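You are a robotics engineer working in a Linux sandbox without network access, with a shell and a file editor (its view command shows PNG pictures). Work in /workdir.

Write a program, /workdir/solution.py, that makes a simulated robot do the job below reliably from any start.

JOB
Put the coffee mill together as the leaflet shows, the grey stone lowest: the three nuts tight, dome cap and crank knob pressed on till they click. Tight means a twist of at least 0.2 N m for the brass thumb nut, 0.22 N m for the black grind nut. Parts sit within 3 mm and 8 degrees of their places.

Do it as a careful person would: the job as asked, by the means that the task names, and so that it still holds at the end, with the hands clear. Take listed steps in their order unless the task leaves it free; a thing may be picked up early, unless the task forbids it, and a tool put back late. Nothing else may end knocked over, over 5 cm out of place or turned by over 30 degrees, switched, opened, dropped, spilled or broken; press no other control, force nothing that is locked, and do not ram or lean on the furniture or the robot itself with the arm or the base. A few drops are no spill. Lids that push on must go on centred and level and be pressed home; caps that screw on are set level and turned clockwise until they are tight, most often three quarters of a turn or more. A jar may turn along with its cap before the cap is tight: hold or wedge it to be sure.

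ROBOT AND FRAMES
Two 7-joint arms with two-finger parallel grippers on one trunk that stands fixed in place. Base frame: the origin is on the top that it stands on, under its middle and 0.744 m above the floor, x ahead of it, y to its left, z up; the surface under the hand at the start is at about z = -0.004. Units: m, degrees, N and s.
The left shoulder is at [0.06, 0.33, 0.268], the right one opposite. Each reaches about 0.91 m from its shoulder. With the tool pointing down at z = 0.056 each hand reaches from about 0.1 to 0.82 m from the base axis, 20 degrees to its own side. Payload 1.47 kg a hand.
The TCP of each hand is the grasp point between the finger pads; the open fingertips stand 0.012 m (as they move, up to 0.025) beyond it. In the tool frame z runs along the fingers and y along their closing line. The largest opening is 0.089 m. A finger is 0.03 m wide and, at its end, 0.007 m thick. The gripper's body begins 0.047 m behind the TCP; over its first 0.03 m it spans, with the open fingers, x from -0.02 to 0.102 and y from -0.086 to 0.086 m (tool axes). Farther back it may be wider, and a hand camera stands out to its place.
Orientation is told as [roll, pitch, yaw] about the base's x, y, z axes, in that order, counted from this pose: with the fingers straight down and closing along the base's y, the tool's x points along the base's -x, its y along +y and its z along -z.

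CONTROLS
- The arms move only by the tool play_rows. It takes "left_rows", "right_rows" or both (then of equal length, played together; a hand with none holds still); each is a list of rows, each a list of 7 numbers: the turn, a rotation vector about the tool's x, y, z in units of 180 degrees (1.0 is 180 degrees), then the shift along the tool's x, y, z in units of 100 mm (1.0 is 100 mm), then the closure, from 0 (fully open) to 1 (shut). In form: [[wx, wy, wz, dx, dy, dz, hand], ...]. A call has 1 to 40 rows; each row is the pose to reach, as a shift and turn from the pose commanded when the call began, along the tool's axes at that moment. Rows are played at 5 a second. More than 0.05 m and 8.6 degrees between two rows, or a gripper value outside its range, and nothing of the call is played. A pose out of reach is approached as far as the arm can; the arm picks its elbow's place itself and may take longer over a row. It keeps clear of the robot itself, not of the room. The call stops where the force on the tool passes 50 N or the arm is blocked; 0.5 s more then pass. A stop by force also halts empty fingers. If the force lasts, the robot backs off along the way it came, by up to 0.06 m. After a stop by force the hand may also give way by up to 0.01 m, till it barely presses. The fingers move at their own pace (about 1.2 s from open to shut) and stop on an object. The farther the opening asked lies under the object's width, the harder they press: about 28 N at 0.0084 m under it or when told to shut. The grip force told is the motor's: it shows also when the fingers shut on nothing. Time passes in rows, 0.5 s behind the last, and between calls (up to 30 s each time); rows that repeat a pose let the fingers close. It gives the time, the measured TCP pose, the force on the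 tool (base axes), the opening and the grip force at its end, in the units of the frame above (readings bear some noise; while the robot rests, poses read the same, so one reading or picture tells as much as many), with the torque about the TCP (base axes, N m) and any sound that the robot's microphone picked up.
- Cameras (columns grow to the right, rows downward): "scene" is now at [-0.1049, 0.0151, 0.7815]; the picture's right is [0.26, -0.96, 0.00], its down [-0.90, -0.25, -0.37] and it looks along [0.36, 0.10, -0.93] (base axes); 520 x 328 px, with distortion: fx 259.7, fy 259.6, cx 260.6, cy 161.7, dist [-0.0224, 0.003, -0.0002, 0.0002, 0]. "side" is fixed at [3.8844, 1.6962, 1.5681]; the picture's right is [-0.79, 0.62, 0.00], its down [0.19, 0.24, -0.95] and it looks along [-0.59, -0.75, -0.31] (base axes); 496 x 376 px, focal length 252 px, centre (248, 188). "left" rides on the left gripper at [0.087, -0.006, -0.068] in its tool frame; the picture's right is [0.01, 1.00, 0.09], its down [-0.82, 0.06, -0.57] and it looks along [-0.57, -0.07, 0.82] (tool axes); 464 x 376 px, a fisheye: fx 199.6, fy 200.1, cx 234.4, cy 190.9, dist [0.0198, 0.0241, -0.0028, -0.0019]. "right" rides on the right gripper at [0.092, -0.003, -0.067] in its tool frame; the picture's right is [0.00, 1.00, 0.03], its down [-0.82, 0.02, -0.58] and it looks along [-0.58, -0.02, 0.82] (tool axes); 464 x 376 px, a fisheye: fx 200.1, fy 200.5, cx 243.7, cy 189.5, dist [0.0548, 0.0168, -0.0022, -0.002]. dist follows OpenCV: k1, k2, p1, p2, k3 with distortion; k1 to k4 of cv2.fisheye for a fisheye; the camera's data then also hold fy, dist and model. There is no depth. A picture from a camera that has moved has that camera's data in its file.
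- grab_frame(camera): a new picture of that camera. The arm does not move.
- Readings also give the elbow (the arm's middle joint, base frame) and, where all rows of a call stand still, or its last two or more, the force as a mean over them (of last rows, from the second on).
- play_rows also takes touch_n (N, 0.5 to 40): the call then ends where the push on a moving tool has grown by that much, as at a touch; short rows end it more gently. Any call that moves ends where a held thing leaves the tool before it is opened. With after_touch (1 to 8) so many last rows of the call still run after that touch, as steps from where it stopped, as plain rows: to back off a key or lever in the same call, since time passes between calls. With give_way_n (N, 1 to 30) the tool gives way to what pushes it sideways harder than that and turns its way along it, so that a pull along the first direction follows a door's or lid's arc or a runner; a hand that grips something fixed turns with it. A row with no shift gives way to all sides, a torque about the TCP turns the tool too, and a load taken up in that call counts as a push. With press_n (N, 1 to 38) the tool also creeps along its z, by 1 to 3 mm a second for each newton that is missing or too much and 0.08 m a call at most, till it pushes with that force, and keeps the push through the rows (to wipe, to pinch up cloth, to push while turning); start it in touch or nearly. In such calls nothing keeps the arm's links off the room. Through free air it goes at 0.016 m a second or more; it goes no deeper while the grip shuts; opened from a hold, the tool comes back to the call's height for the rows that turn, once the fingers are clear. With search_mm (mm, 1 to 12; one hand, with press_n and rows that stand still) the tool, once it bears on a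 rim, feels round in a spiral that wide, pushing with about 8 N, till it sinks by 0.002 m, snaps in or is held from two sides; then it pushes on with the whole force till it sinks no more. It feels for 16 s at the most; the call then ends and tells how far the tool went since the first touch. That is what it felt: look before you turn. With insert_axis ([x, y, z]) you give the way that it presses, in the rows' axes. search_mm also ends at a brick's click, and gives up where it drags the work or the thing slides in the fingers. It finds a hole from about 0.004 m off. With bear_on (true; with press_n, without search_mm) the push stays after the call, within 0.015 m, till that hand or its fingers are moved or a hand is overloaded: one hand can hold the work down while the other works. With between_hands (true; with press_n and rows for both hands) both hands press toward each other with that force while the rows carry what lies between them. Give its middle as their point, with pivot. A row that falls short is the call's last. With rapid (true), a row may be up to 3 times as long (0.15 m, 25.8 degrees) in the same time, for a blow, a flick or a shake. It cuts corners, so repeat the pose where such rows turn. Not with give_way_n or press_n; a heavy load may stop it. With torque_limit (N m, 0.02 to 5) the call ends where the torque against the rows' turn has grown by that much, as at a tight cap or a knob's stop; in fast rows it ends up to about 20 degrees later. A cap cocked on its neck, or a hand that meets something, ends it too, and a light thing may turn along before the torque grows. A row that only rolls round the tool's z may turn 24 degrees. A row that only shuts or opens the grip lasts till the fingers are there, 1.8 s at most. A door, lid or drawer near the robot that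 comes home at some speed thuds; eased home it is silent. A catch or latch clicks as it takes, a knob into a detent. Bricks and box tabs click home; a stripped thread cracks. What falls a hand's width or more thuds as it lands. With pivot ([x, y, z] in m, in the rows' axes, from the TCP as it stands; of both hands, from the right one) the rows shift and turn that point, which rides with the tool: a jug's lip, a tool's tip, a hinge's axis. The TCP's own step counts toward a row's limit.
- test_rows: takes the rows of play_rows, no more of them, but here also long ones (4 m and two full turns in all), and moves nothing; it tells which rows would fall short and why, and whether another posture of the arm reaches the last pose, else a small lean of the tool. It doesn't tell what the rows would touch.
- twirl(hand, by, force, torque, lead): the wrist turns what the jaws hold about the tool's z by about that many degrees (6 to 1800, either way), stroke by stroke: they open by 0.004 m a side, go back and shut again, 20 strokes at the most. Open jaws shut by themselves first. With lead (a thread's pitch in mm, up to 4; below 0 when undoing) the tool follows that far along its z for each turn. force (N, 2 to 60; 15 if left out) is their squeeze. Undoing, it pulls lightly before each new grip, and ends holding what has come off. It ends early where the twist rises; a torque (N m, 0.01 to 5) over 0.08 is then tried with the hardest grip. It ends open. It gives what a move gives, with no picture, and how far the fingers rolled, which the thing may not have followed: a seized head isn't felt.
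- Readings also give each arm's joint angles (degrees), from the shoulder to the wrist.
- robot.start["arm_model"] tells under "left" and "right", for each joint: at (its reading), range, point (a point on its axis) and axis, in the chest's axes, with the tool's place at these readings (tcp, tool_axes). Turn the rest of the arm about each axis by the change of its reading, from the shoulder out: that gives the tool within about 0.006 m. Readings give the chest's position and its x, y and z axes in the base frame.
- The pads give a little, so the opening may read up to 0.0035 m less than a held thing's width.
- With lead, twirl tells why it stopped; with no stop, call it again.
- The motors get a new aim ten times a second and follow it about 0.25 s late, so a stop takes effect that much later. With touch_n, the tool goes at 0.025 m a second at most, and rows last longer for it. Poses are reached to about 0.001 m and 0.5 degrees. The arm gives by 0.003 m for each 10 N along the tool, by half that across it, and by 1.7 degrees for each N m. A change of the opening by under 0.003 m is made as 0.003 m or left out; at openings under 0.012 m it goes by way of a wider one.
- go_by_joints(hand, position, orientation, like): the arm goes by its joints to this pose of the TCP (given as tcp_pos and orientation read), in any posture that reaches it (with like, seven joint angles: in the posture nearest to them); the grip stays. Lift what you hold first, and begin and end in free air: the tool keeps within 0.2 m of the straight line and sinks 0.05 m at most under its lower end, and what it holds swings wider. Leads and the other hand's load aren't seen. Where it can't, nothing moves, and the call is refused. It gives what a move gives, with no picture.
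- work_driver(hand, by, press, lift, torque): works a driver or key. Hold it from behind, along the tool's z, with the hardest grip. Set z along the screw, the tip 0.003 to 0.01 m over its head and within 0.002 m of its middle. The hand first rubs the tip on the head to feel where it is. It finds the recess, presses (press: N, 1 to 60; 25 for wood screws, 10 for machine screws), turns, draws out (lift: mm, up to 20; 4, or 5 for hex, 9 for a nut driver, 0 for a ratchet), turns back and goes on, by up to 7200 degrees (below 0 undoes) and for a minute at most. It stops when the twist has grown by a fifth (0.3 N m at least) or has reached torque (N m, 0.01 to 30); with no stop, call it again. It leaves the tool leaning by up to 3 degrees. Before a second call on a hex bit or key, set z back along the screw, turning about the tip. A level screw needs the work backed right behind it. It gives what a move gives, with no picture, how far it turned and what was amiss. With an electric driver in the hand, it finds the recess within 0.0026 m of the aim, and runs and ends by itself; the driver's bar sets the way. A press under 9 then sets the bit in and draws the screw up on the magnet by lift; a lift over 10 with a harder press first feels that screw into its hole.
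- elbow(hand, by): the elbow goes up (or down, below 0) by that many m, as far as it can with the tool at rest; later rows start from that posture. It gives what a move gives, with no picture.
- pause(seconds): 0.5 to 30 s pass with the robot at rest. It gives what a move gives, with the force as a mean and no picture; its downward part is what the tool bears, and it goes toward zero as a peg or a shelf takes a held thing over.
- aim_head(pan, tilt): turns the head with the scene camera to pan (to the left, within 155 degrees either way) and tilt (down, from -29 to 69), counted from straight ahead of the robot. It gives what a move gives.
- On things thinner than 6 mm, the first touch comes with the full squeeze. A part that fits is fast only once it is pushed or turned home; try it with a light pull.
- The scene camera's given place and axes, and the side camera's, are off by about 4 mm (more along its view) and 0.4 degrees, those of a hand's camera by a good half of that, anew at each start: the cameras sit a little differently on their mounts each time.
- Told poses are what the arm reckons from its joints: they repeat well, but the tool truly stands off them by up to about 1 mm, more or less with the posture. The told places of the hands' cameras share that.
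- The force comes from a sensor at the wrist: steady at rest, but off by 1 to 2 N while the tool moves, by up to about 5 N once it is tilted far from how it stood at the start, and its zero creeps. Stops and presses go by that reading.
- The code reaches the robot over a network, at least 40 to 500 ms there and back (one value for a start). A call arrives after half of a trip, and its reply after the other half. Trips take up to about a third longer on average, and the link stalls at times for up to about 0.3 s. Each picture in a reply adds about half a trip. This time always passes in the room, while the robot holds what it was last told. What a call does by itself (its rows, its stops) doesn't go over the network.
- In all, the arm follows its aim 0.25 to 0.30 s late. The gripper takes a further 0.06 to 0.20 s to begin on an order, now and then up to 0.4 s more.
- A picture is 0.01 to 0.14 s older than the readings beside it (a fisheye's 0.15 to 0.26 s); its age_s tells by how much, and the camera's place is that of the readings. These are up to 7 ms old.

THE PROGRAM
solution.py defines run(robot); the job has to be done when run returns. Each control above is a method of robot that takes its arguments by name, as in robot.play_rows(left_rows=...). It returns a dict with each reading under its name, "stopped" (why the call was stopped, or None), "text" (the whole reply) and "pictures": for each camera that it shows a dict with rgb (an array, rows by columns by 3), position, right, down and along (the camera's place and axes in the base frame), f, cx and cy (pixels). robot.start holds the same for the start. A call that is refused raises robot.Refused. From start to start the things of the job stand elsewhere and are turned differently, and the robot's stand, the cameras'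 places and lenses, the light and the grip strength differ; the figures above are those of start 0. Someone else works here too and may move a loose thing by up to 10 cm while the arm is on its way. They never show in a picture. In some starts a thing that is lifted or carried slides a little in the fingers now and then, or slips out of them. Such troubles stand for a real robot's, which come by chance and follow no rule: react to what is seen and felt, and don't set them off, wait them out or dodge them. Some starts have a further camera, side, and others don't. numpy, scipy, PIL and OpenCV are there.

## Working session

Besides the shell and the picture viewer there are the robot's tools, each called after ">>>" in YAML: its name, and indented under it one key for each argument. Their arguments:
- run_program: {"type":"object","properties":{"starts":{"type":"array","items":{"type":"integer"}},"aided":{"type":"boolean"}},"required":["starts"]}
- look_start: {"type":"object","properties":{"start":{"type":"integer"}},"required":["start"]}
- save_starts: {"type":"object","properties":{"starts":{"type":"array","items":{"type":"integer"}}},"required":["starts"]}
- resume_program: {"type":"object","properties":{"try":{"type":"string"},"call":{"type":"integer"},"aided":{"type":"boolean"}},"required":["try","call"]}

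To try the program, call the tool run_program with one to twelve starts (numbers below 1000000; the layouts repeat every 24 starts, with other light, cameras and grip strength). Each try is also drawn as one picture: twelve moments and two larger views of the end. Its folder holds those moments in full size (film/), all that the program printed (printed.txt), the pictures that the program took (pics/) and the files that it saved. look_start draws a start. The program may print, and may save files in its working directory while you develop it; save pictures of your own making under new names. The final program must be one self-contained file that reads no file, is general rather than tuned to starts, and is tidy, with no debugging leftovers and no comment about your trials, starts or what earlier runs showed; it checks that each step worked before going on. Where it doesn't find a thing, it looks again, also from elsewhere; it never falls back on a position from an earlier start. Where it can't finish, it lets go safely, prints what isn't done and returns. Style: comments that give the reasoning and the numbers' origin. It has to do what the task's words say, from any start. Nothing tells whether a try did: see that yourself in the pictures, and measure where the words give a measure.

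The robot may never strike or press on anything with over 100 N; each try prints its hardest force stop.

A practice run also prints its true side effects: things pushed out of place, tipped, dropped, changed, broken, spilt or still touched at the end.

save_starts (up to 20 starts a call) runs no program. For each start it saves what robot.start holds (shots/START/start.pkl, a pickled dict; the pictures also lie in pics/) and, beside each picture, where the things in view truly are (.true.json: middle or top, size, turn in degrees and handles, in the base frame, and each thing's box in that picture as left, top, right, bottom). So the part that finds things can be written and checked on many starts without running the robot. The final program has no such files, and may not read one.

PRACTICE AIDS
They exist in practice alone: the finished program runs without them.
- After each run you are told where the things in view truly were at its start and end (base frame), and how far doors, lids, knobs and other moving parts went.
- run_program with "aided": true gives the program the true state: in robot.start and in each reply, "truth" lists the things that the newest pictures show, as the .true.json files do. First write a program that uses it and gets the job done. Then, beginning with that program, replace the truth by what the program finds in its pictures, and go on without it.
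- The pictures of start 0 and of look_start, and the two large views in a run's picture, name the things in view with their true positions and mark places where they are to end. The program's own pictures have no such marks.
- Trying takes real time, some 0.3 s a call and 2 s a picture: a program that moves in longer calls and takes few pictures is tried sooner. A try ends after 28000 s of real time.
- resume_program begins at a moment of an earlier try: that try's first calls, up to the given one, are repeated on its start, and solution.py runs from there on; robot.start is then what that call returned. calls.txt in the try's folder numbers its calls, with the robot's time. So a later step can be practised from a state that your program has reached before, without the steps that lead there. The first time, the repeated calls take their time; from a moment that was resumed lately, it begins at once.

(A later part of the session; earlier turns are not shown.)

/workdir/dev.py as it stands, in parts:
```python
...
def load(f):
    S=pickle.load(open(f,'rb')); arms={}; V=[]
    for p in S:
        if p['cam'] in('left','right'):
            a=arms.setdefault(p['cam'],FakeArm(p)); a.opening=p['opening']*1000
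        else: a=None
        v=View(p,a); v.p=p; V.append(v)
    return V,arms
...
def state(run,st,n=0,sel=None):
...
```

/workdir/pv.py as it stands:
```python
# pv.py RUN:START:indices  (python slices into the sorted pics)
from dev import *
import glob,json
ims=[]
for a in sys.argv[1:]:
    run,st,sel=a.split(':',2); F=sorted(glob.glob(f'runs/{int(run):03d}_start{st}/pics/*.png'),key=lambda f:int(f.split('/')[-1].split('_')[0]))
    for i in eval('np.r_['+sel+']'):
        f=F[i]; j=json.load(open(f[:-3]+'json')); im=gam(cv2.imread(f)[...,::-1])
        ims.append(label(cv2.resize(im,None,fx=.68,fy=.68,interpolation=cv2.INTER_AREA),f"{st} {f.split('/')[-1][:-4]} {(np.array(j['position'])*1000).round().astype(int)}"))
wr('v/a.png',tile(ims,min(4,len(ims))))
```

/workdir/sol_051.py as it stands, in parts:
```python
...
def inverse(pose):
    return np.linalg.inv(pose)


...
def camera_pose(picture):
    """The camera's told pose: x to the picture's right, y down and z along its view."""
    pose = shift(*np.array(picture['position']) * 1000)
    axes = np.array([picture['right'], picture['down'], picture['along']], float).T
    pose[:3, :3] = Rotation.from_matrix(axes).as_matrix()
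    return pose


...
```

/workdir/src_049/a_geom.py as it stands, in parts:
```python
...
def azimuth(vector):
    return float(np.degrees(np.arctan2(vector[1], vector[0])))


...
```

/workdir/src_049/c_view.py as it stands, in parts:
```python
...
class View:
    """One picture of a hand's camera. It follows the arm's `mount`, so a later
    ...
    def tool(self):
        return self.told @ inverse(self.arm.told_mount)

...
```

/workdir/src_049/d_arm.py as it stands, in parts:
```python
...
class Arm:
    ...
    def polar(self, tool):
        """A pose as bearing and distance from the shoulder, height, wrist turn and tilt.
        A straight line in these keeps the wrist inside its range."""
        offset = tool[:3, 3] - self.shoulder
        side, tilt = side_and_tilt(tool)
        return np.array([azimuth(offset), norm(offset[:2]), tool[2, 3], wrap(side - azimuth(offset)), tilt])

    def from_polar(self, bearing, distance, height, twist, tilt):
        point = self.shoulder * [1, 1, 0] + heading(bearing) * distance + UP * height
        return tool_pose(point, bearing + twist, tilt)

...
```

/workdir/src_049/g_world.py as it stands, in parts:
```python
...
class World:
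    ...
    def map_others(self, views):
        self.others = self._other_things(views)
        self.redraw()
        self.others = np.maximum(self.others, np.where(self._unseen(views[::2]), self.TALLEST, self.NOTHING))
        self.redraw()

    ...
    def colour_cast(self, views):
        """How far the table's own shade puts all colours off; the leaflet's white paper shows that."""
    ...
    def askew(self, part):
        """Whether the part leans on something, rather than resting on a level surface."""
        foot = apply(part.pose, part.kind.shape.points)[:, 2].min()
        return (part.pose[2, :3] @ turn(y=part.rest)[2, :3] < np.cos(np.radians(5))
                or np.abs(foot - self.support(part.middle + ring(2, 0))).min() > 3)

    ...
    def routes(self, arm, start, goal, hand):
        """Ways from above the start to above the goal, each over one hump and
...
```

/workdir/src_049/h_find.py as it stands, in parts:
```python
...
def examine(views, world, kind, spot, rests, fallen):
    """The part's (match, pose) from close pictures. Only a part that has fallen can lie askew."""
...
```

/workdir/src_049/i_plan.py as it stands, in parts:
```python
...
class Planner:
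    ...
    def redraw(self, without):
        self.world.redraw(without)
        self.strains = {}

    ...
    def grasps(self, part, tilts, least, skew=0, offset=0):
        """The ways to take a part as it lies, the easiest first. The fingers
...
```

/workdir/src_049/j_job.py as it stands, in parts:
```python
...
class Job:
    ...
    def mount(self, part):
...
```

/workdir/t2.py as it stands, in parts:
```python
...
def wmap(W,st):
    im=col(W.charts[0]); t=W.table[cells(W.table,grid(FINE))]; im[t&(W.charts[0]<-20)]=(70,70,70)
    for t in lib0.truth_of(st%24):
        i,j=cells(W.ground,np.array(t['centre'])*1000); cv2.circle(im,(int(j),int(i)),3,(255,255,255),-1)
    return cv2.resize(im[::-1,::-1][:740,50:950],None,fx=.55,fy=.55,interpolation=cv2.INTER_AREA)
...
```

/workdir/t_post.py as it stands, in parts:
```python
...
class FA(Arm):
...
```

```bash
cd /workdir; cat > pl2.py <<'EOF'
from dev import *
import glob,json
run,st,a,b=map(int,sys.argv[1:5])
F=sorted(glob.glob(f'runs/{run:03d}_start{st}/pics/*.png'),key=lambda f:int(f.split('/')[-1].split('_')[0]))
M={'left':([.01,1,.09],[-.82,.06,-.57],[-.57,-.07,.82],[.087,-.006,-.068]),'right':([0,1,.03],[-.82,.02,-.58],[-.58,-.02,.82],[.092,-.003,-.067])}
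hi=0
for i,f in enumerate(F):
    n,name=f.split('/')[-1][:-4].split('_')
    if a<=i<=b and name in M:
        r,d,al,p=M[name]; T=camera_pose(json.load(open(f[:-3]+'json')))@inverse(camera_pose(dict(right=r,down=d,along=al,position=p))); q=T[:3,3].round().astype(int)
        if 330<q[2]<343: print('.',end=''); continue
        print(f' {i}#{n}{name[0]}({q[0]},{q[1]},{q[2]})',end='')
print()
EOF
python pl2.py 51 452 60 250; echo; python pl2.py 51 448 50 140
```

```text
 60#351l(318,-15,101) 61#367r(521,-172,78) 62#371r(520,-172,23) 63#390r(302,159,223) 64#395r(311,163,223) 65#400r(307,172,222) 66#410r(425,127,92) 67#425l(380,116,90) 68#435l(404,132,125) 69#446l(331,111,84) 70#454l(364,94,85) 71#463l(356,111,119) 72#471l(430,227,86) 73#479l(397,258,87) 74#490l(400,238,121).................................... 111#628r(144,-20,73) 112#638r(123,-9,110) 113#653l(148,53,159) 114#662l(113,-27,89) 115#666l(113,-27,34) 116#677l(195,-41,72) 117#690l(177,-40,104) 118#694l(181,-42,49) 119#703l(168,-45,79) 120#713l(171,-61,101) 121#717l(172,-63,45) 122#728l(196,-41,62) 123#749r(181,-39,81) 124#753r(181,-40,26) 125#762r(272,198,60) 126#793l(269,687,76) 127#797l(270,686,21) 128#806l(371,175,227) 129#822l(303,9,135) 130#826l(303,9,80) 131#834l(369,186,277) 132#850l(310,525,76) 133#855l(309,524,21) 134#864l(384,185,227) 135#877l(438,421,85) 136#881l(437,421,31) 137#890l(372,174,235) 138#906l(555,373,95) 139#910l(556,373,40) 140#921l(374,174,244) 141#935l(450,-69,75) 142#939l(450,-69,20) 143#948l(364,118,147) 144#1030l(498,-49,74) 145#1034l(498,-48,20) 146#1043l(375,253,148) 147#1149l(425,546,110) 148#1153l(427,547,55) 149#1163l(428,546,219) 150#1168l(437,543,219) 151#1173l(439,553,220) 152#1180l(426,574,79) 153#1188l(458,555,79) 154#1196l(441,524,78) 155#1204l(427,546,110) 156#1208l(427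,547,56) 157#1216l(369,180,261) 158#1274l(230,343,79) 159#1278l(230,343,24) 160#1289l(481,-147,54) 161#1300l(488,-140,72) 162#1304l(489,-141,17) 163#1316l(454,40,220) 164#1321l(452,31,220) 165#1327l(462,30,220) 166#1333l(484,56,66) 167#1341l(473,12,66) 168#1349l(441,29,65) 169#1356l(581,101,73) 170#1363l(565,156,160) 171#1369l(546,54,161) 172#1377l(413,199,131) 173#1385l(382,194,166) 174#1392l(391,197,167) 175#1406r(576,13,69) 176#1418r(476,72,145).................................... 213#1554r(473,10,68) 214#1562r(493,44,68) 215#1571r(439,43,68) 216#1587l(461,43,72) 217#1591l(465,44,17) 218#1600l(370,185,222) 219#1614l(315,-39,83) 220#1618l(315,-39,27) 221#1626l(369,184,217) 222#1637l(132,66,72) 223#1641l(132,67,17) 224#1649l(369,185,222) 225#1664l(476,131,71) 226#1668l(477,133,16) 227#1676l(369,183,221) 228#1756r(554,-16,76) 229#1760r(555,-15,21) 230#1768r(382,178,227) 231#1789r(379,127,243) 232#1794r(369,127,242) 233#1803r(366,-296,81) 234#1807r(364,-297,26) 235#1820r(479,-92,54) 236#1834r(478,-111,92) 237#1838r(479,-112,37) 238#1846r(369,101,212) 239#1863r(483,-106,67) 240#1882l(482,-91,90) 241#1887l(481,-93,35) 242#1896l(359,107,209) 243#1914l(476,-99,65) 244#1925l(475,-99,90) 245#1929l(475,-98,35) 246#1938l(362,101,209) 247#1957l(476,-100,65) 248#1977r(475,-98,92) 249#1981r(475,-98,38) 250#1989r(372,106,213)

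 50#243l(410,173,228) 51#249l(409,166,214) 52#256l(381,135,214) 53#273l(337,-40,56) 54#282l(396,-20,55) 55#290l(250,50,92) 56#298l(192,30,92) 57#317r(273,158,83) 58#321r(273,158,28) 59#330r(278,-46,49) 60#389l(464,357,73) 61#393l(464,357,18) 62#403l(247,-225,48) 63#424r(277,-205,78) 64#429r(277,-206,23) 65#442r(279,-208,219) 66#448r(277,-226,219) 67#454r(260,-224,219) 68#462r(171,-100,84) 69#471r(163,-47,84) 70#488l(105,-101,78).................................... 107#628r(419,-309,66) 108#637r(381,-297,166) 109#651l(254,-197,214) 110#656l(251,-231,214) 111#661l(285,-234,214) 112#669l(433,-307,59) 113#682l(371,-309,163) 114#697l(255,-197,215) 115#702l(251,-230,215) 116#707l(285,-234,214) 117#715l(433,-307,59) 118#728l(371,-309,163) 119#743l(255,-196,215) 120#748l(251,-231,215) 121#753l(285,-234,214) 122#761l(432,-307,59) 123#774l(370,-309,163) 124#789l(253,-196,215) 125#794l(251,-231,215) 126#799l(285,-234,214) 127#807l(432,-307,59) 128#820l(371,-309,163) 129#835l(255,-197,215) 130#840l(251,-231,214) 131#845l(285,-235,214) 132#852l(432,-308,59) 133#866l(371,-310,163) 134#880l(256,-196,215) 135#885l(251,-231,214) 136#890l(285,-234,214) 137#898l(432,-307,60) 138#911l(371,-309,163) 139#926l(255,-197,215) 140#931l(251,-231,214)
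```

```bash
cd /workdir && python pv.py 51:452:159,160,161,162,166,167,168,213,216,217,218,231 51:448:61,62,63,64,107,108,112,113
```

```text
(no output)
```

View /workdir/v/a.png

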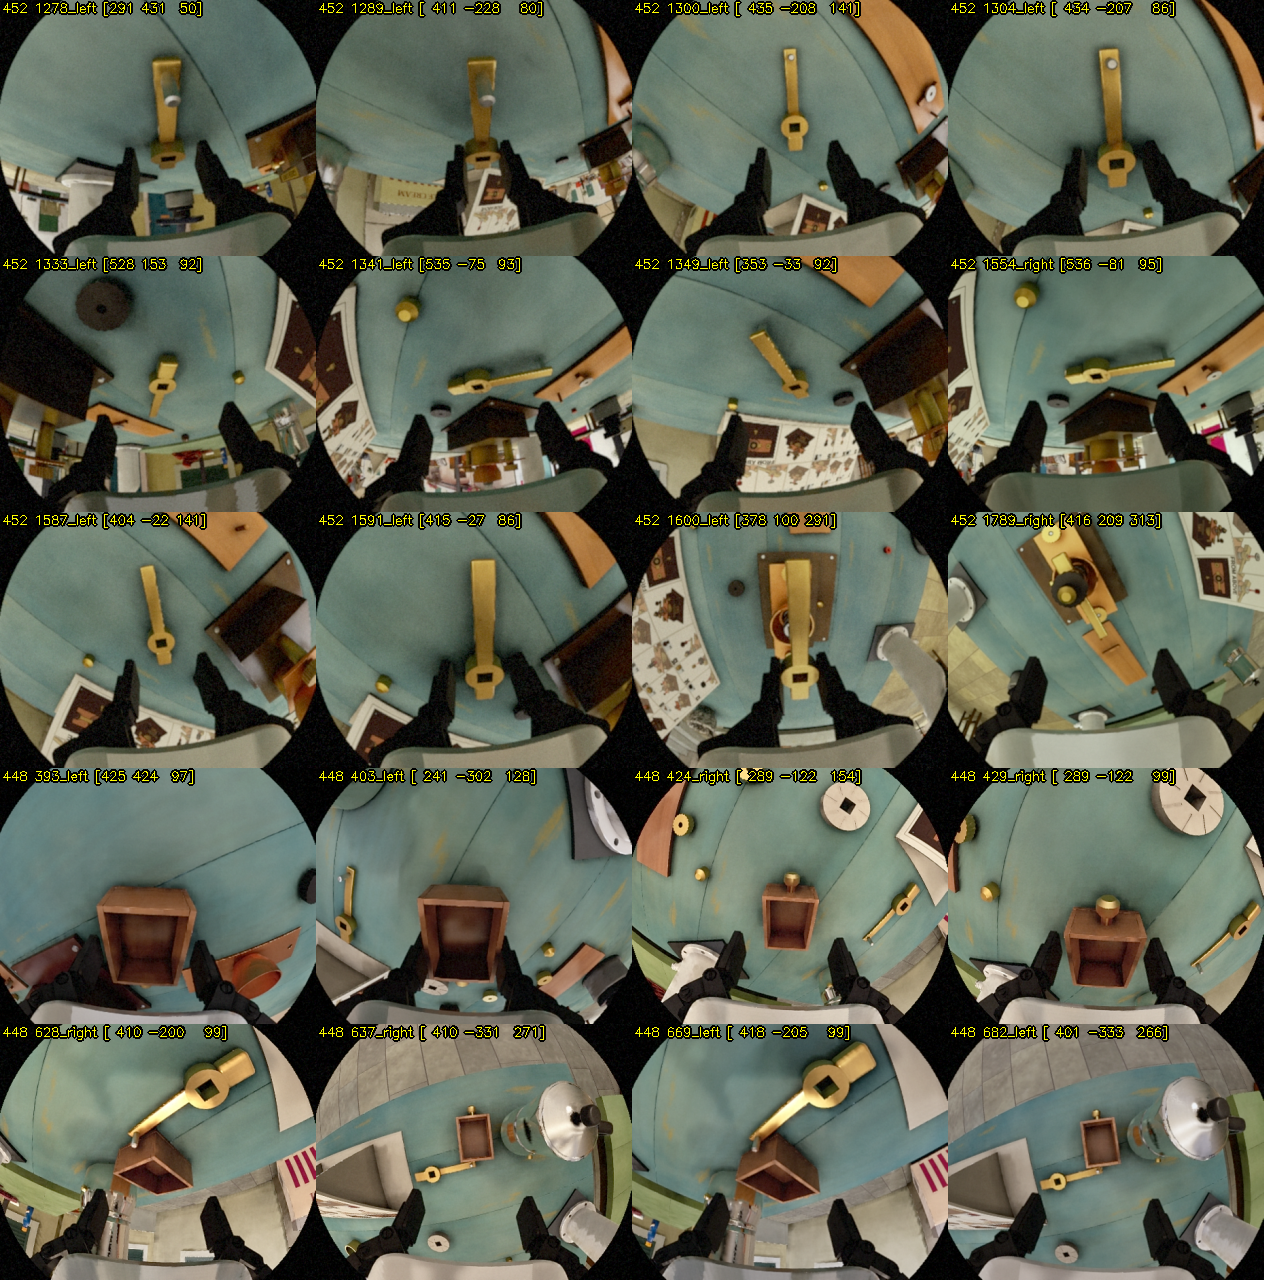

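```bash
cd /workdir && grep -v "# DEV" src/e_parts.py | sed -n '/^class Kind/,$p' | cut -c1-150
```

```text
class Kind:
    """A sort of part. Its frame is at its foot, on the axis that it is mounted by."""
    name: str
    shape: Shape
    width: float  # between the fingers
    hold: float  # the fingertips' height above its foot
    seat: float  # its foot's height in the finished mill
    period: float = 0  # the turn about z after which it looks the same; 0 for a round part
    rests: tuple = (0,)  # the angles about its y at which it can lie still, the usual one first
    sides: tuple = tuple(range(0, 360, 15))  # where the hand's camera may be
    tilts: tuple = (0,)  # of the hand while mounting it; the spindle is longer than the fingers
    short: float = 0  # how far above its seat it is let go, to be screwed or pressed down, or to fall
    length: float = 0  # between the fingers along its y, where that is not its width
    neck: float = 1  # the share of its width that the fingers get when it is upside down

    @property
    def height(self):
        return self.shape.points[:, 2].max()

    def scaled(self, factor):
        return replace(self, shape=self.shape.scaled(factor), width=self.width * factor,
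                       hold=self.hold * factor, seat=self.seat * factor, length=self.length * factor)

    def span(self, hold):
        """Its size between the fingers, for the tool's pose in its frame."""
        return (self.width, self.length or self.width, self.height)[np.abs(hold[:3, 1]).argmax()]

    def period_at(self, rest):
        """On its side, a part with like ends looks the same after half a turn."""
        return self.period if rest % 180 == 0 else 360 if 180 in self.rests else 180

    def resting(self, rest, lean=np.eye(4)):
        """Its pose when it lies with its middle over the origin of a level surface."""
        pose = lean @ turn(y=rest) @ shift(z=-self.height / 2)
        return shift(z=-apply(pose, self.shape.points)[:, 2].min()) @ pose


@dataclass(eq=False)
class Part:
    kind: Kind
    pose: np.ndarray = None  # None while it is not known where the part lies
    guess: np.ndarray = None  # its likeliest pose, which the hand keeps clear of meanwhile
    last_seen: np.ndarray = None  # where to look for it first
    hard_to_see: bool = False  # it did not show from its grasp, but from other sides it was still there
    screwed: float = 0  # how far it has been turned on its thread

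    @property
    def middle(self):
        return apply(self.pose, UP * self.kind.height / 2)

    def settle(self, height):
        """Lets it come to rest on a level surface."""
        yaw = azimuth(self.pose[:3, 1]) - 90
        self.pose = shift(*self.middle[:2], height) @ turn(z=yaw) @ self.kind.resting(self.rest)

    @property
    def rest(self):
        lean = np.copysign(lean_of(self.pose), -self.pose[2, 0])
        return min(self.kind.rests, key=lambda rest: (abs(abs(rest) - abs(lean)), abs(rest - lean)))


SQUARE_HOLE, ROUND_HOLE = square(12.6, 0), ring(3.1, 0)
DRAWER_HALF, DRAWER_KNOB, CRANK_PIN, PIN_TOP = 38.3, 58.3, 76, 21

THUMB_NUT = Kind('thumb nut', bored([(rod(12.2, 5, 15), 'brass'), (rod(8, 0, 5), None)], ROUND_HOLE, 15),
                 width=24.8, hold=5, seat=98.5, rests=(0, 90, 180), short=5.5)

# In the leaflet's order.
KINDS = (
    Kind('drawer', Shape([(box(-28.2, 28.2, -DRAWER_HALF, DRAWER_HALF, 0, 33), 'wood'),
                          (drawer_knob(rod(3.5, DRAWER_HALF, 48)), None),
                          (drawer_knob(lathe((3.5, 46.5), (8, 50), (8, 55), (4, DRAWER_KNOB))), 'brass')],
                         [(rectangle(-24.3, 24.3, -34.4, 34.4, 33), 'wood')], 3),
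         width=56.4, length=2 * DRAWER_HALF, hold=12, seat=PLATE, period=360,
         rests=(0, 90, -90, 180), sides=(90, 270), tilts=(0, -25)),
    Kind('grey stone', bored([(rod(24.1, 0, 16), 'grey')], SQUARE_HOLE, 16),
         width=48.2, hold=4, seat=DECK, period=90, tilts=(33,)),
    Kind('sleeve', bored([(box(-5.6, 5.6, -5.6, 5.6, 0, 77), 'steel')], ROUND_HOLE, 77),
         width=11.5, hold=57, seat=BOSS_TOP, period=90, rests=(0, 90), sides=(0, 90, 180, 270)),
    Kind('white stone', bored([(rod(24.1, 0, 16), 'white')], SQUARE_HOLE, 16),
         width=48.2, hold=4, seat=BOSS_TOP, period=90, tilts=(33,)),
    Kind('casing', Shape([(rod(28.6, 0, 36), 'brass')], [(ring(24.9, 36), None)]),
         width=57.2, hold=20, seat=DECK, rests=(0, 90), tilts=(33,)),
    Kind('hopper', Shape([(box(-80.2, 80.2, -28.5, 28.5, 0, 2.5), 'copper'),
                          (lathe((20, 2.5), (25.3, 19), (28.2, 36)), 'copper')],
                         [(ring(26.3, 36), None)] + [(ring(3.9, 2.5, x), None) for x in (STUD_X, -STUD_X)]),
         width=55.2, hold=29, seat=96, period=180, sides=tuple(range(0, 360, 36)), tilts=(33,)),  # ten flats
    THUMB_NUT,
    THUMB_NUT,
    Kind('worm', bored([(rod(10.6, 0, 48), 'steel')], SQUARE_HOLE, 48),
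         width=21.2, hold=41, seat=92, period=90, rests=(0, 90)),
    Kind('crank', bored([(rod(15.1, 0, 14), 'brass'), (box(-35.9, -12, -7.3, 7.3, 0, 12), 'brass'),
                         (box(12, 83, -5.1, 5.1, 0, 6.5), 'brass'),
                         (rod(2.8, 6.5, PIN_TOP, x=CRANK_PIN), None)], SQUARE_HOLE, 14),
         width=30.2, hold=2, seat=140, period=360, sides=(0, 180)),
    # Held, the thin washer would wedge on the thread's start, 11 mm above its seat; let go, it slides past that.
    Kind('washer', Shape([(rod(12, 0, 3), 'steel')], [(ring(3.1, 3), None)], 2),
         width=24, hold=-3, seat=154, tilts=(0, 15, -15, 25, -25), short=17),
    Kind('spacer', bored([(rod(8, 0, 12), 'red')], ROUND_HOLE, 12),
         width=16, hold=2, seat=157, rests=(0, 90)),
    Kind('grind nut', bored([(rod(17.6, 3.5, 13), 'black'), (rod(8, 0, 3.5), None)], ROUND_HOLE, 13),
         width=35.8, hold=2, seat=168.5, rests=(0, 90, 180), short=5),
    Kind('cap', Shape([(lathe((7.9, 0), (7.9, 11.6), (4.3, 16)), 'brass')], [(flat(ROUND_HOLE), None)], 2),
         width=16, hold=3, seat=182.4, rests=(0, 90, 180), short=2),
    Kind('knob', Shape([(rod(8.5, 0, 18), 'dark'), (lathe((8.5, 18), (14, 28), (14, 33), (8, 38)), 'dark')],
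                       [(flat(ROUND_HOLE), None)], 2),
         width=28, hold=20, seat=144.5, rests=(78, 0, 180), short=1, neck=17 / 28),
)
```

```bash
cd /workdir && for f in runs/03[1-24-79]_*/log.txt runs/04*/log.txt; do grep -B1 "^TROUBLE.*left the tool" $f | grep -v "^--" | paste - - | sed -e 's/  */ /g' -e 's/.* \(play_rows\|go_by_joints\).* p\[ *\([^]]*\)\].*TROUBLE \([a-z]*\) \(.*\) Trouble.*/\4:\3:\1:\2/' | awk -F: -v f=$(echo $f | sed 's/.*start//;s/\/.*//') '{split($4,p," "); printf "%s %s %s %s z%d\n", f,$1,$2,substr($3,1,2),p[3]}'; done > /tmp/slips.txt; wc -l /tmp/slips.txt; ls -d runs/03[1-24-79]_* runs/04* | wc -l; sort -k2,3 /tmp/slips.txt | tr '\n' ';' | cut -c1-2600; echo; grep -v "# DEV" src/h_find.py
```

```text
66 /tmp/slips.txt
108
381 cap put go z210;381 cap put go z251;336 cap set go z192;259 casing pick pl z63;414 casing pick pl z59;416 casing put pl z255;149 casing set go z92;221 casing set go z83;341 casing set pl z78;242 crank pick pl z53;365 crank pick pl z54;216 crank put pl z114;400 crank put pl z131;411 crank put go z200;411 crank put go z73;411 crank put pl z236;152 drawer put go z114;155 drawer put go z71;208 drawer put pl z135;416 drawer put go z113;208 drawer set go z99;352 drawer set pl z63;222 grey stone put pl z55;251 grey stone put go z183;251 grey stone put pl z102;259 grey stone put go z215;200 grind nut set pl z118;200 grind nut set pl z63;242 grind nut put pl z171;368 grind nut put go z245;376 grind nut pick pl z51;145 hopper pick pl z72;380 hopper put go z208;209 knob pick pl z69;153 knob put go z227;181 knob put pl z153;201 knob put pl z222;339 knob set go z88;151 sleeve pick pl z107;341 sleeve pick pl z116;343 sleeve pick pl z105;217 sleeve set go z114;336 spacer put pl z251;149 thumb nut put go z72;195 thumb nut put go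 z75;200 thumb nut put go z246;259 thumb nut put pl z131;336 thumb nut set pl z68;352 thumb nut set go z71;360 thumb nut put go z176;371 thumb nut put pl z186;374 thumb nut put pl z64;374 thumb nut set pl z161;400 thumb nut pick pl z54;400 thumb nut put pl z60;151 white stone put go z167;199 white stone put go z224;360 white stone put go z95;407 white stone put pl z59;242 worm pick pl z96;251 worm pick pl z95;195 worm put pl z163;216 worm put go z301;216 worm put pl z175;242 worm put go z299;352 worm put pl z222;


# ----------------------------------------------------------------------------
# Finding the parts
# ----------------------------------------------------------------------------

# A part scores 0.35 to 0.85 where it lies; other things seldom come to 0.3.
WEAK_MATCH, PLAIN_MATCH = 0.22, 0.55


def colour_support(views, shape, pose, offsets, blockers):
    """The share of the shape's surface that has its colour, with the pose moved by each of the offsets."""
    total, count = 0.0, 1.0
    for view in views:
        index = shape.skin_seen(apply(inverse(pose), view.camera[:3, 3]))
        points = apply(pose, shape.skin[index])
        pixels = view.pixels(points)
        # Steel mirrors the light above; its flanks show whatever is around.
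        free = view.free(pixels) & ((shape.material[index] != 'steel') | (shape.skin_normal[index] @ pose[2, :3] > 0.9))
        for other, where in blockers:
            free &= ~other.hides(apply(inverse(where), points), apply(inverse(where), view.camera[:3, 3]))
        for material in set(shape.material) - {None}:
            chosen = pixels[free & (shape.material[index] == material)]
            total = total + view.likeness(chosen + view.slides(pose[:3, 3], offsets), material).sum(-1)
            count += len(chosen)
    # From close by, very plain edges are enough. Less has to do for steel, which may mirror the hand instead of
    # the light, above all where it shows little but its flanks, and for brass, which may mirror the mill beside it.
    least = {'steel': 0.55 if np.ptp(shape.points @ pose[2, :3]) > 60 else 0.37, 'brass': 0.42 if blockers else 0.3}
    close = norm(views[-1].camera[:3, 3] - pose[:3, 3]) < 330
    return np.maximum(total / count, close * least.get(shape.material[0], 0.3))


def match(*sight, offsets=np.zeros(3), blockers=()):
    """How well pictures show a shape at a pose, by its edges and its colour."""
    return np.maximum(outline_support(*sight, offsets, blockers), 0) * colour_support(*sight, offsets, blockers)


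def evidence(views, shape, pose, blockers):
    """Ranks the poses of one part. Unlike its match, this grows with each further edge that a pose
    explains; an edge speaks against the pose where it has less support than comes about by chance."""
    length = sum(trace_posed(view, shape, pose, blockers).weights.sum() for view in views)
    return (outline_support(views, shape, pose, blockers=blockers) - 0.25) * length


def refine(views, kind, pose, spread=3.0, blockers=(), askew=False):
    """Fits a part's place and turn to the edges in the pictures; if it lies askew, its height and tilt too."""
    middle = Part(kind, pose).middle

    def posed(q):
        x, y, yaw, z, roll, pitch = np.pad(q, (0, 6 - len(q)))
        return shift(*middle + [x, y, z]) @ turn(roll, pitch, yaw) @ shift(*-middle) @ pose

    def sights(q):
        return [(view, kind.shape, inverse(view.camera) @ posed(q),
                 [(other, inverse(view.camera) @ where) for other, where in blockers]) for view in views]

    turns = kind.period or 5 < lean_of(pose) < 175
    spreads = np.array([1, 1, 3 if turns else 0.001] + [1, 3, 3] * askew) * spread
    return posed(fit(sights, spreads, (4, 3) * askew + (3, 2, 1.5, 1.5)))


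def knob_outward(views, shape, pose):
    """Only the brass knob tells the drawer's ends apart. Where the knob would be hidden, nothing speaks against it."""
    def evidence(pose):
        total = 0.0
        for view in views:
            index = shape.skin_seen(apply(inverse(pose), view.camera[:3, 3]))
            pixels = view.pixels(apply(pose, shape.skin[index[shape.material[index] == 'brass']]))
            total += (view.likeness(pixels, 'brass') - 0.5 * view.likeness(pixels, 'table') - 0.1) @ view.free(pixels)
        return total

    return max(pose, pose @ turn(z=180), key=evidence)


def locate(views, world, kind, spot, rest, askew=False):
    """The part's best (match, pose) close to a spot, lying at the given rest or askew from that."""
    views = nearest_views([view for view in views if world.shows(view, spot[None] + UP * 8)[0]], spot, 3)
    if not views:
        return 0.0, None
    step = np.clip(norm(views[0].camera[:3, 3] - spot) / 140, 1.5, 3)  # 1.5 pixels
    radius = norm(apply(kind.resting(rest), kind.shape.points)[:, :2]).max()
    line = np.arange(-1, 1.01, step / max(12, radius / 3)) * max(12, radius / 3)
    offsets = np.stack(np.meshgrid(line, line, 0.0), axis=-1).reshape(-1, 3)
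    heights, leans = world.support(spot + offsets), [np.eye(4)]
    if askew:  # it may lean on any of the surfaces, lie on a flat part, or have fallen down the spindle
        leans += [turn(*heading(angle) * 17) for angle in range(0, 360, 90)]
        heights = np.round([*heights, heights.min() + 8, world.table_z + kind.seat])
        levels = {height: offsets for height in heights if height < max(spot[2], heights.min()) + 10}
    else:  # it can overhang the edge of what it lies on, but not reach into something beside it
        fits = world.support(spot + offsets + ring(0.4 * kind.width, 0)[::4, None]).max(0) == heights
        fits |= not fits.any()
        levels = {height: offsets[fits & (heights == height)] for height in set(heights[fits])}
    yaws = np.arange(0, kind.period_at(rest) or 1, np.clip(np.degrees(2.5 * step / radius), 6 + 4 * askew, 15))
    blockers, tries = world.blockers(spot), []
    for (height, level), yaw, lean in itertools.product(levels.items(), yaws, leans):
        pose = shift(*spot[:2], height) @ turn(z=yaw) @ kind.resting(rest, lean)
        scores = match(views, kind.shape, pose, offsets=level, blockers=blockers)
        tries.append((scores.max(), shift(*level[scores.argmax()]) @ pose))
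    best = sorted(tries, key=first_item)[-5 if askew else -3:]
    poses = [refine(views, kind, pose, 3.0, blockers, askew) for _, pose in best]
    if kind.name == 'drawer':
        poses = [knob_outward(views, kind.shape, pose) for pose in poses]
    return max(((match(views, kind.shape, pose, blockers=blockers), pose) for pose in poses
                if not world.has_already(kind.shape, pose)), key=first_item, default=(0.0, None))


def examine(views, world, kind, spot, rests, fallen):
    """The part's (match, pose) from close pictures. Only a part that has fallen can lie askew."""
    blockers, tries = world.blockers(spot), []
    for rest, askew in itertools.product(rests, {False, fallen}):
        _, pose = locate(views, world, kind, spot, rest, askew)
        if pose is not None and (not askew or world.askew(Part(kind, pose))):
            odds = 0.8 if askew else 1.0 if fallen or rest == kind.rests[0] else 0.7
            tries.append((evidence(views, kind.shape, pose, blockers) * odds, pose))
    if not tries:
        return 0.0, None
    _, pose = max(tries, key=first_item)
    # The arm's postures disagree by a millimetre or two, which shows from so close.
    scores = [match([view], kind.shape, refine([view], kind, pose, 1.5, blockers), blockers=blockers) for view in views]
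    return np.mean(sorted(scores)[-2:]), pose


def hold_seen(view, kind, hold):
    """The tool's pose in a held part's frame as the picture shows it, and its edges' support. The fingers
    fix the part along their closing line; it can only slide along their faces and swing about that line."""
    held = inverse(hold)
    pinch = shift(z=fingertip(kind.span(hold)) - 5)

    def posed(q):
        return shift(q[0], 0, q[1]) @ pinch @ turn(y=q[2]) @ inverse(pinch) @ held @ turn(z=q[3])

    def odds(q):  # a part rather slides down than aside
        return 1 - norm(view.tool[:2, ::2] @ q[:2]) / 80 - abs(q[2]) / 120

    def score(q):
        return outline_support([view], kind.shape, view.tool @ posed(q)) * odds(q)

    def fitted(guess, spread):
        return guess + fit(lambda q: [(view, kind.shape, inverse(view.arm.mount) @ posed(guess + q), ())], spread)

    # Only a big part shows its tilt and turn well enough to improve on how it lay.
    steady = np.zeros(4)
    if np.ptp(kind.shape.points, axis=0).max() > 42:
        steady = fitted(steady, (0.3, 0.3, 1.5, 1.5 if kind.period else 0.001))
    nudges = np.stack(np.meshgrid([-1, 0, 1], 0.0, [-1, 0, 1]), axis=-1).reshape(-1, 3)
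    tries = []
    for guess in itertools.product(range(-6, 7, 3), range(-3, 13, 3), range(-20, 21, 4), [0]):
        scores = outline_support([view], kind.shape, view.tool @ posed(guess), nudges @ view.tool[:3, :3].T)
        guess += np.r_[nudges[scores.argmax(), ::2], 0, 0]
        tries.append((scores.max() * odds(guess), guess))
    slid = max((fitted(guess, (0.5, 0.5, 2, 2 if kind.period else 0.001))
                for _, guess in sorted(tries, key=first_item)[-4:]), key=score)
    best = slid if score(slid) > score(steady) + 0.1 else steady
    return inverse(posed(best)), score(best)


def likely_spots(views, world, kind, rest, points, vacant, shown):
    """Spots where the part's colour fills its width, the likeliest first. In turn those are
    taken where that colour ends at its rim, and those that differ from what is round them."""
    skin = apply(kind.resting(rest), kind.shape.skin[kind.shape.skin_seen(kind.resting(rest)[2, :3] * 1e4)])
    tops = points[world.table] + UP * np.median(skin[:, 2])
    likeness, colour = np.zeros(vacant.shape), np.zeros(points.shape)
    colour[world.table] = mosaic(views, tops, None, shown).T * [1, 1, 0.5]
    for tint in ('brass', 'lit brass') if kind.shape.material[0] == 'brass' else kind.shape.material[:1]:
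        likeness[world.table] += mosaic(views, tops, tint, shown)
    spun = np.vstack([apply(turn(z=yaw), skin[norm(skin[:, :2]) < 0.55 * kind.width]) for yaw in range(0, 360, 10)])
    core = np.histogram2d(*spun[:, :2].T, bins=(np.arange(-14, 16) - 0.5) * COARSE)[0] / len(spun)

    middle, reach = cv2.filter2D(colour, -1, core), 0.55 * kind.width / COARSE + 2.5
    contrast = np.sort([norm(middle - np.roll(colour, (reach * heading(angle)[:2]).round().astype(int), (0, 1)))
                        for angle in range(0, 360, 20)], axis=0)[:4].mean(0)
    blobs = cv2.filter2D(likeness, -1, core) * contrast / (contrast + 0.3)

    for height in np.unique(points[vacant, 2]):  # it has to stand out from what it lies on
        level = points[..., 2] == height
        likeness[level] -= np.median(likeness[level & vacant]) * (np.count_nonzero(level) > 200)
    rim = (ndimage.binary_dilation(core, disc(3)) & ~ndimage.binary_dilation(core, disc(2))).astype(np.uint8)
    # The rim's brightest point counts too, so that lines such as the table's edge drop out.
    patches = (cv2.filter2D(likeness, -1, core - 0.3 * rim / rim.sum())
               - 0.5 * cv2.dilate(cv2.filter2D(likeness, -1, core), rim))

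    for heat in itertools.cycle((patches, blobs)):
        spot = points[np.unravel_index((heat * vacant).argmax(), heat.shape)]
        vacant = vacant & (norm(points[..., :2] - spot[:2]) > max(20, kind.width * 0.6))
        yield spot


def search(views, world, kind, near=None, wrong=(), askew=False):
    """The part's best (match, pose) where no other part is known to be; near: (point, radius)."""
    points = grid()
    points[..., 2] = world.support(points)
    vacant = world.table & (world.fixed[cells(world.fixed, points)] < points[..., 2] + (50 if askew else 8))
    taken = np.full(vacant.shape, world.NOTHING)
    for part in [*world.loose, *wrong]:
        if part.pose is not None:
            draw(taken, part.kind.shape.corners, shift(z=-7 * (askew and part not in wrong)) @ part.pose)
    vacant &= cv2.dilate(taken, disc(1)) < world.table_z
    if near is not None:
        vacant &= norm(points[..., :2] - near[0][:2]) < near[1]
    shown = [world.shows(view, points[world.table] + UP * 8) for view in views]
    best = 0.0, None
    for rest in kind.rests:
        spots, usual = likely_spots(views, world, kind, rest, points, vacant, shown), rest == kind.rests[0]
        for count, spot in zip(range((16 if usual else 6) // (1 + askew)), spots):
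            if best[0] > PLAIN_MATCH - 0.02 * count:  # the less likely the spots, the sooner content
                break
            score, pose = locate(views, world, kind, spot, rest, askew)
            score *= 1.0 if usual else 0.8
            if score > best[0] and vacant[cells(vacant, Part(kind, pose).middle)]:
                best = score, pose
    return best
```

```bash
cd /workdir && cut -c1-260 t_post.py | head -24; grep -n "def askew" -A10 src/g_world.py | cut -d- -f2-; sed -n 1,54p src/g_world.py | grep -v "^$"; sed -n 96,125p src/g_world.py; cat wm.py | cut -c1-240
```

```text
import sys,re,glob,pickle; sys.path.insert(0,'src')
from j_job import *
S=pickle.load(open('shots/0/start.pkl','rb'))
AM=S['arm_model']
def fk(name,q):
    m=AM[name]; J=[dict(at=a,point=p,axis=x) for a,p,x in zip(m['at'],m['point'],m['axis'])]
    T=np.eye(4); P=[];AX=[]
    for j,a in zip(J,q):
        p=np.array(j['point'])*1000+[0,0,268]; ax=np.array(j['axis'])
        P.append(apply(T,p)); AX.append(T[:3,:3]@ax)
        R=np.eye(4); R[:3,:3]=Rotation.from_rotvec(np.radians(a-j['at'])*ax).as_matrix()
        T=T@shift(*p)@R@shift(*-p)
    return np.array(P),np.array(AX),apply(T,np.array(m['tcp'])*1000+[0,0,268])
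class FA(Arm):
    def __init__(s,name): s.name=name; s.outward=1 if name=='left' else -1; s.shoulder=np.array([60,330.*s.outward,268])
def calls(pat):
    for f in sorted(glob.glob(pat)):
        for l in open(f):
            m=re.match(r"   #(\d+) .* play_rows \{'(\w+)_rows.* p\[(.*?)\] o\[(.*?)\].* j\[(.*?)\]",l)
            if m:
                r,p,y=np.array(m[4].split(),float)
                yield f,int(m[1]),m[2],shift(*np.array(m[3].split(),float))@turn(z=y)@turn(y=p)@turn(x=r)@turn(y=180),np.array(m[5].split(','),float)
if __name__=='__main__':
    print(AM['left']['range'])
162:    def askew(self, part):
        """Whether the part leans on something, rather than resting on a level surface."""
        foot = apply(part.pose, part.kind.shape.points)[:, 2].min()
        return (part.pose[2, :3] @ turn(y=part.rest)[2, :3] < np.cos(np.radians(5))
                or np.abs(foot - self.support(part.middle + ring(2, 0))).min() > 3)

    def has_already(self, shape, pose):
        """Whether a shape at that pose would lie within the robot, or merely repeat the surface of a known thing."""
        skin = apply(pose, shape.skin[shape.skin_normal @ pose[2, :3] > -0.5])
        index = cells(self.fixed, skin)
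        if np.mean(self.fixed[index] > np.max([self.ground[index], self.others[index], skin[:, 2] + 5], axis=0)) > 0.3:
from f_scene import *  # DEV
# ----------------------------------------------------------------------------
# What stands where, as maps of height, and ways through it
# ----------------------------------------------------------------------------
FINE = 2.0  # the cell of the height maps
MARGINS = (0, 2, 6, 10, 16, 24)  # there is a map with everything widened by each of these
# The robot's own post and the arms' feet, as its cameras show them.
ROBOT = ([rod(56, 0, 100), box(-130, 20, -42, 42, 0, 150), box(-90, -15, -32, 32, 0, 900)]
         + [solid + [60, y, 0] for y in (330, -330)
            for solid in (box(-90, 77, -62, 62, 0, 1), rod(64, 0, 40), rod(55, 0, 650))])
@lru_cache(maxsize=None)
def hand_points(opening):
    """Points all over the gripper, its camera and the wrist, in the tool frame."""
    # The outer knuckles swing with the fingers' 55 mm links.
    swing = np.degrees(np.arcsin((FULL_OPENING / 2 - 9) / 55) - np.arcsin((opening / 2 - 9) / 55))
    knuckle = apply(shift(0, 35, -91) @ turn(x=swing), np.r_[box(-6, 6, 0, 36, 0, 10), box(-6, 6, 30, 51, 18, 40)])
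    solids = gripper_solids(opening) + [
        knuckle, knuckle * [1, -1, 1], box(-58, -35, -17, 17, -118, -83), box(76, 107, -22, 22, -100, -60),
        np.r_[box(35, 40, -18, 18, -135, -120), box(78, 100, -18, 18, -110, -95)], rod(46, -230, -110)]
    shape = Shape([(solid, None) for solid in solids], spacing=7)
    return np.r_[shape.edge, shape.skin, shape.points]
def empty_hand(*openings):
    return np.vstack([hand_points(opening) for opening in {round(opening) for opening in openings}])
def draw(chart, solids, pose=np.eye(4)):
    """Raises a height map to the tops of convex solids."""
    for solid in solids:
        points = apply(pose, solid)
        corners = np.array(cells(chart, points)[::-1], np.int32).T.copy()
        inside = cv2.fillConvexPoly(np.zeros(chart.shape, np.uint8), cv2.convexHull(corners), 1) > 0
        chart[inside] = np.maximum(chart[inside], points[:, 2].max())
    return chart
class World:
    NOTHING = -50.0  # the height of empty cells; the table itself is checked apart
    TALLEST = 290.0  # the leaflet on its stand
    LINK = rod(48, -48, -48)[::4]  # the underside of the arm's joints and tubes
    def __init__(self, views, mill, scale):
        """Starts from pairs of pictures of the whole table."""
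        self.mill, self.scale, self.board = mill, scale, None
        self.loose, self.mounted = [], []
        self.table = self._table_top(views[::2])
        self.map_others(views)
        sheet = self._whole_leaflet(heights, leaflet, tall & np.isin(labels, labels[leaflet]), downhill)
        # Plain faces leave gaps, which are closed; 10 mm are added for the map's error.
        heights = cv2.morphologyEx(np.where(tall, heights, self.NOTHING), cv2.MORPH_CLOSE, disc(8))
        heights = cv2.dilate(heights, disc(1)) + 10
        # Below 60 mm the things are continued steeply, and the leaflet at its own slope.
        heights = np.maximum(heights, self.table_z + 60 - 4 * COARSE * ndimage.distance_transform_edt(~tall))
        for k in range(10):
            foot = ndimage.shift(tall & rim, k * downhill, order=0)
            heights[foot] = np.maximum(heights[foot], self.table_z + 65 - 1.7 * COARSE * k)
        return np.maximum(heights, sheet)[cells(heights, grid(FINE))].astype(np.float32)

    def _whole_leaflet(self, heights, plain, joined, downhill):
        """The arm may hide some of the leaflet, so it is completed to its full height and its width of 450 mm."""
        along, across = grid()[..., :2] @ downhill, grid()[..., :2] @ [downhill[1], -downhill[0]]
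        sheet = (np.median((heights + 1.6 * along)[plain]) if plain.any() else np.inf) - 1.6 * along
        seen = across[joined & (np.abs(heights - sheet) < 30)]
        if not len(seen):
            return self.NOTHING
        within = (across > min(seen.min(), seen.max() - 450)) & (across < max(seen.max(), seen.min() + 450))
        # Its foot and its face stay as they were measured.
        return np.where(within & (sheet > 120) & (sheet < self.TALLEST + 20), sheet - 10, self.NOTHING)

    def _unseen(self, views):
        """Where a thing might stand, or reach higher, without two pairs having shown it."""
        points = grid(2 * COARSE)
        points[..., 2] = np.maximum(cv2.dilate(self.fixed, disc(8))[cells(self.fixed, points)] + 10, self.table_z + 80)
        count = sum(self.shows(view, points) & in_stereo_range(points - view.camera[:3, 3]) for view in views)
        unseen = ndimage.binary_opening((count < 2) & (points[..., 2] < self.TALLEST), disc(4))
        return unseen[cells(unseen, grid(FINE))]

from t2 import *
import sys
ims=[]
for a in sys.argv[1:]:
    run,st,n=map(int,a.split(':')); V,arms,w=state(run,st,n,[]); w.redraw(); ims.append(label(wmap(w,st),a))
wr('v/a.png',tile(ims,min(3,len(ims))))
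```

```bash
cd /workdir && cat > clean.py <<'EOF'
from t2 import *
from j_job import *
from t_post import FA
import glob,json
def cviews(run,st,sel):
    F=sorted(glob.glob(f'runs/{run:03d}_start{st}/pics/*.png'),key=lambda f:int(f.split('/')[-1].split('_')[0]))
    arms={}
    for n,R in (('left',[0.3857,0.2563,0.3374]),('right',None)):
        a=arms[n]=FA(n); a.opening=88.8; a.cast=np.zeros(3)
        # told mount from first survey picture
        f=[f for f in F if n in f.split('/')[-1] and int(f.split('/')[-1].split('_')[0])>8][0]
        a.told_mount=inverse(a.from_polar(42*a.outward,500,340,0,-25))@camera_pose(json.load(open(f[:-3]+'json'))); a.mount=a.told_mount.copy()
        a.aim=a.from_polar(135*a.outward,400,420,0,0)
    V={}
    for i in sel:
        f=F[i]; j=json.load(open(f[:-3]+'json')); j['rgb']=cv2.imread(f)[...,::-1].copy(); V[i]=View(j,arms[f.split('_')[-1][:-4]])
    return V,arms
EOF
cat > t43.py <<'EOF'
from clean import *
V,arms=cviews(51,448,range(70,115)); print(arms['left'].mount[:3,3],[V[i].tool[2,3].round() for i in (70,71,106,107)])
_,_,w=state(46,400,0,[]); pairs=[V[i] for i in range(71,107)]
w.map_others(pairs)
for a in arms.values(): a.mill=w.mill; a.cast=w.colour_cast(pairs[::2])
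d=w.loose[0]; d.pose=d.guess=None; w.redraw()
s,p=examine([V[107],V[108]],w,d.kind,np.array([412,-348,12.]),d.kind.rests,True); d.pose=p; print(s,d.middle,d.rest,w.askew(d),azimuth(p[:3,0]))
w.loose=[p for p in w.loose if not(p.kind.name=='thumb nut')]
w.redraw(); im=wmap(w,448); wr('v/a.png',im)
pickle.dump((w,arms),open('/tmp/w448.pkl','wb'))
P=Planner(w,list(arms.values()),lambda a,g,h:next(w.routes(a,a.aim,g,h),None))
for wo in ([d],w.loose):
    P.redraw(wo)
    for least in (6,2,0): print(len(wo),least,[(g.arm.name,g.arm.polar(g.tool).round().tolist(),round(g.cost)) for g in P.grasps(d,P.SHIFT_TILTS,least)][:4])
EOF
python t43.py 2>&1 | tail -12 | cut -c1-300
```

```text
Traceback (most recent call last):
  File "/workdir/t43.py", line 2, in <module>
    V,arms=cviews(51,448,range(70,115)); print(arms['left'].mount[:3,3],[V[i].tool[2,3].round() for i in (70,71,106,107)])
           ~~~~~~^^^^^^^^^^^^^^^^^^^^^^
  File "/workdir/clean.py", line 9, in cviews
    a=arms[n]=FA(n); a.opening=88.8; a.cast=np.zeros(3)
                     ^^^^^^^^^
AttributeError: property 'opening' of 'FA' object has no setter
```

View /workdir/v/a.png

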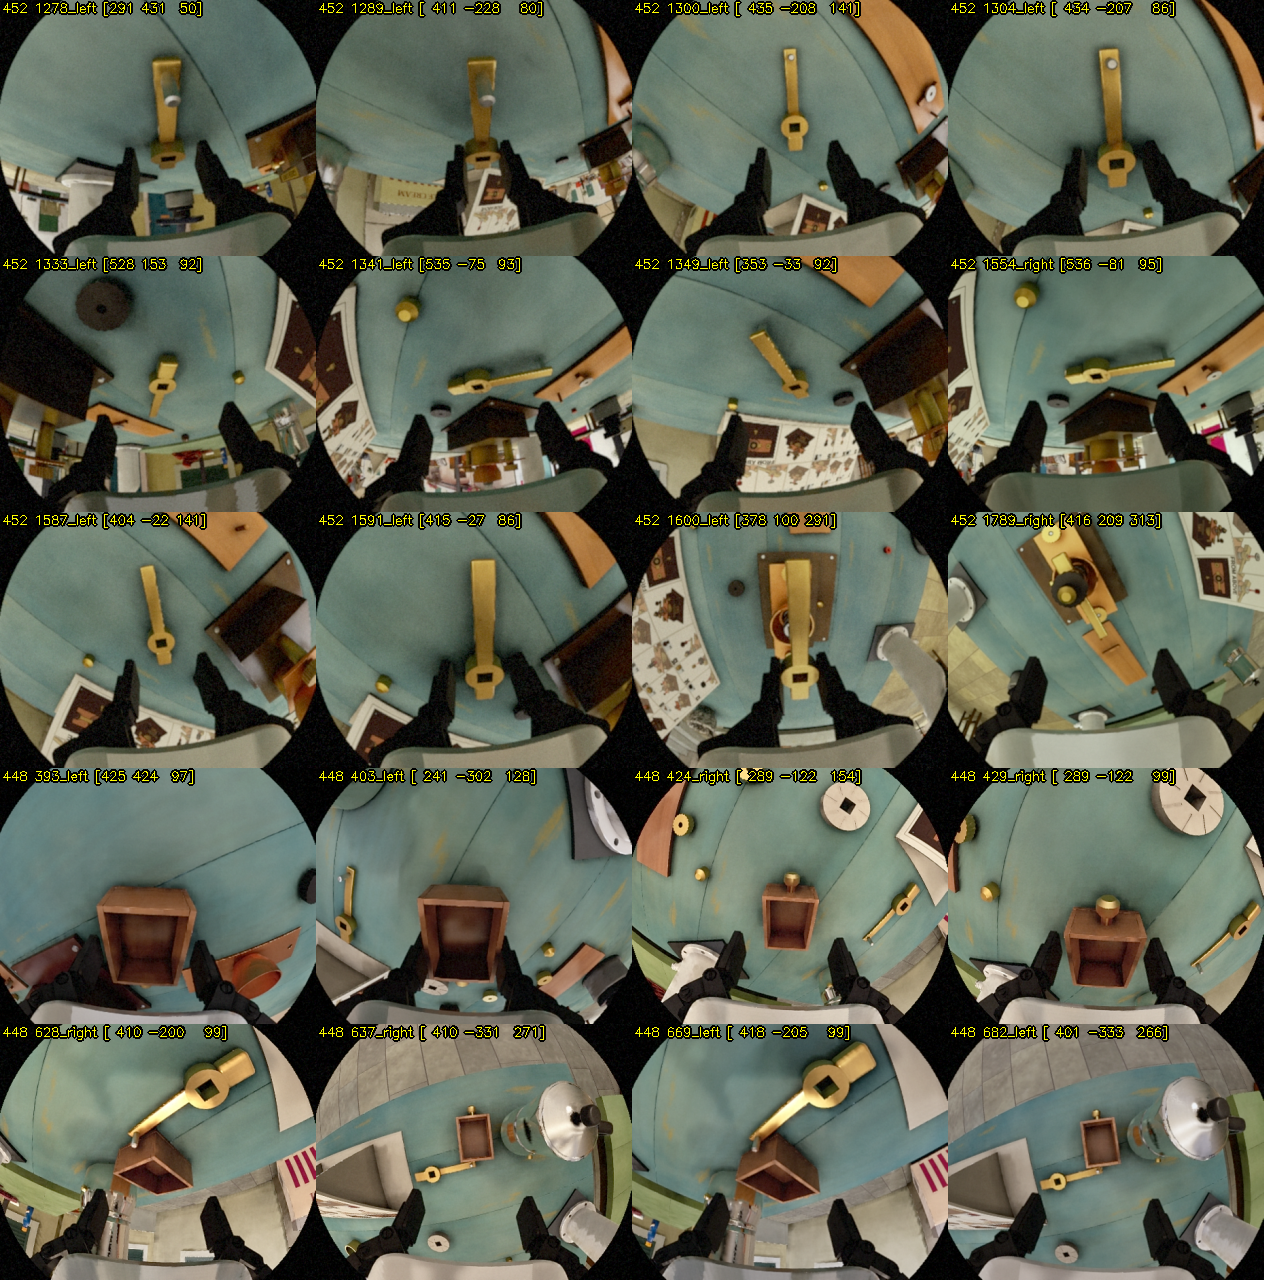

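```bash
cd /workdir && sed -i 's/^import glob,json/import glob,json\nFA.opening=88.8/' clean.py && python t43.py 2>&1 | tail -12 | cut -c1-300
```

```text
[ 91.09   3.99 -68.75] [np.float64(94.0), np.float64(340.0), np.float64(339.0), np.float64(75.0)]
0.6686062961736535 [ 413.6  -346.73   11.89] 0 False 40.74506280648688
1 6 []
1 2 []
1 0 []
13 6 []
13 2 []
13 0 []
```

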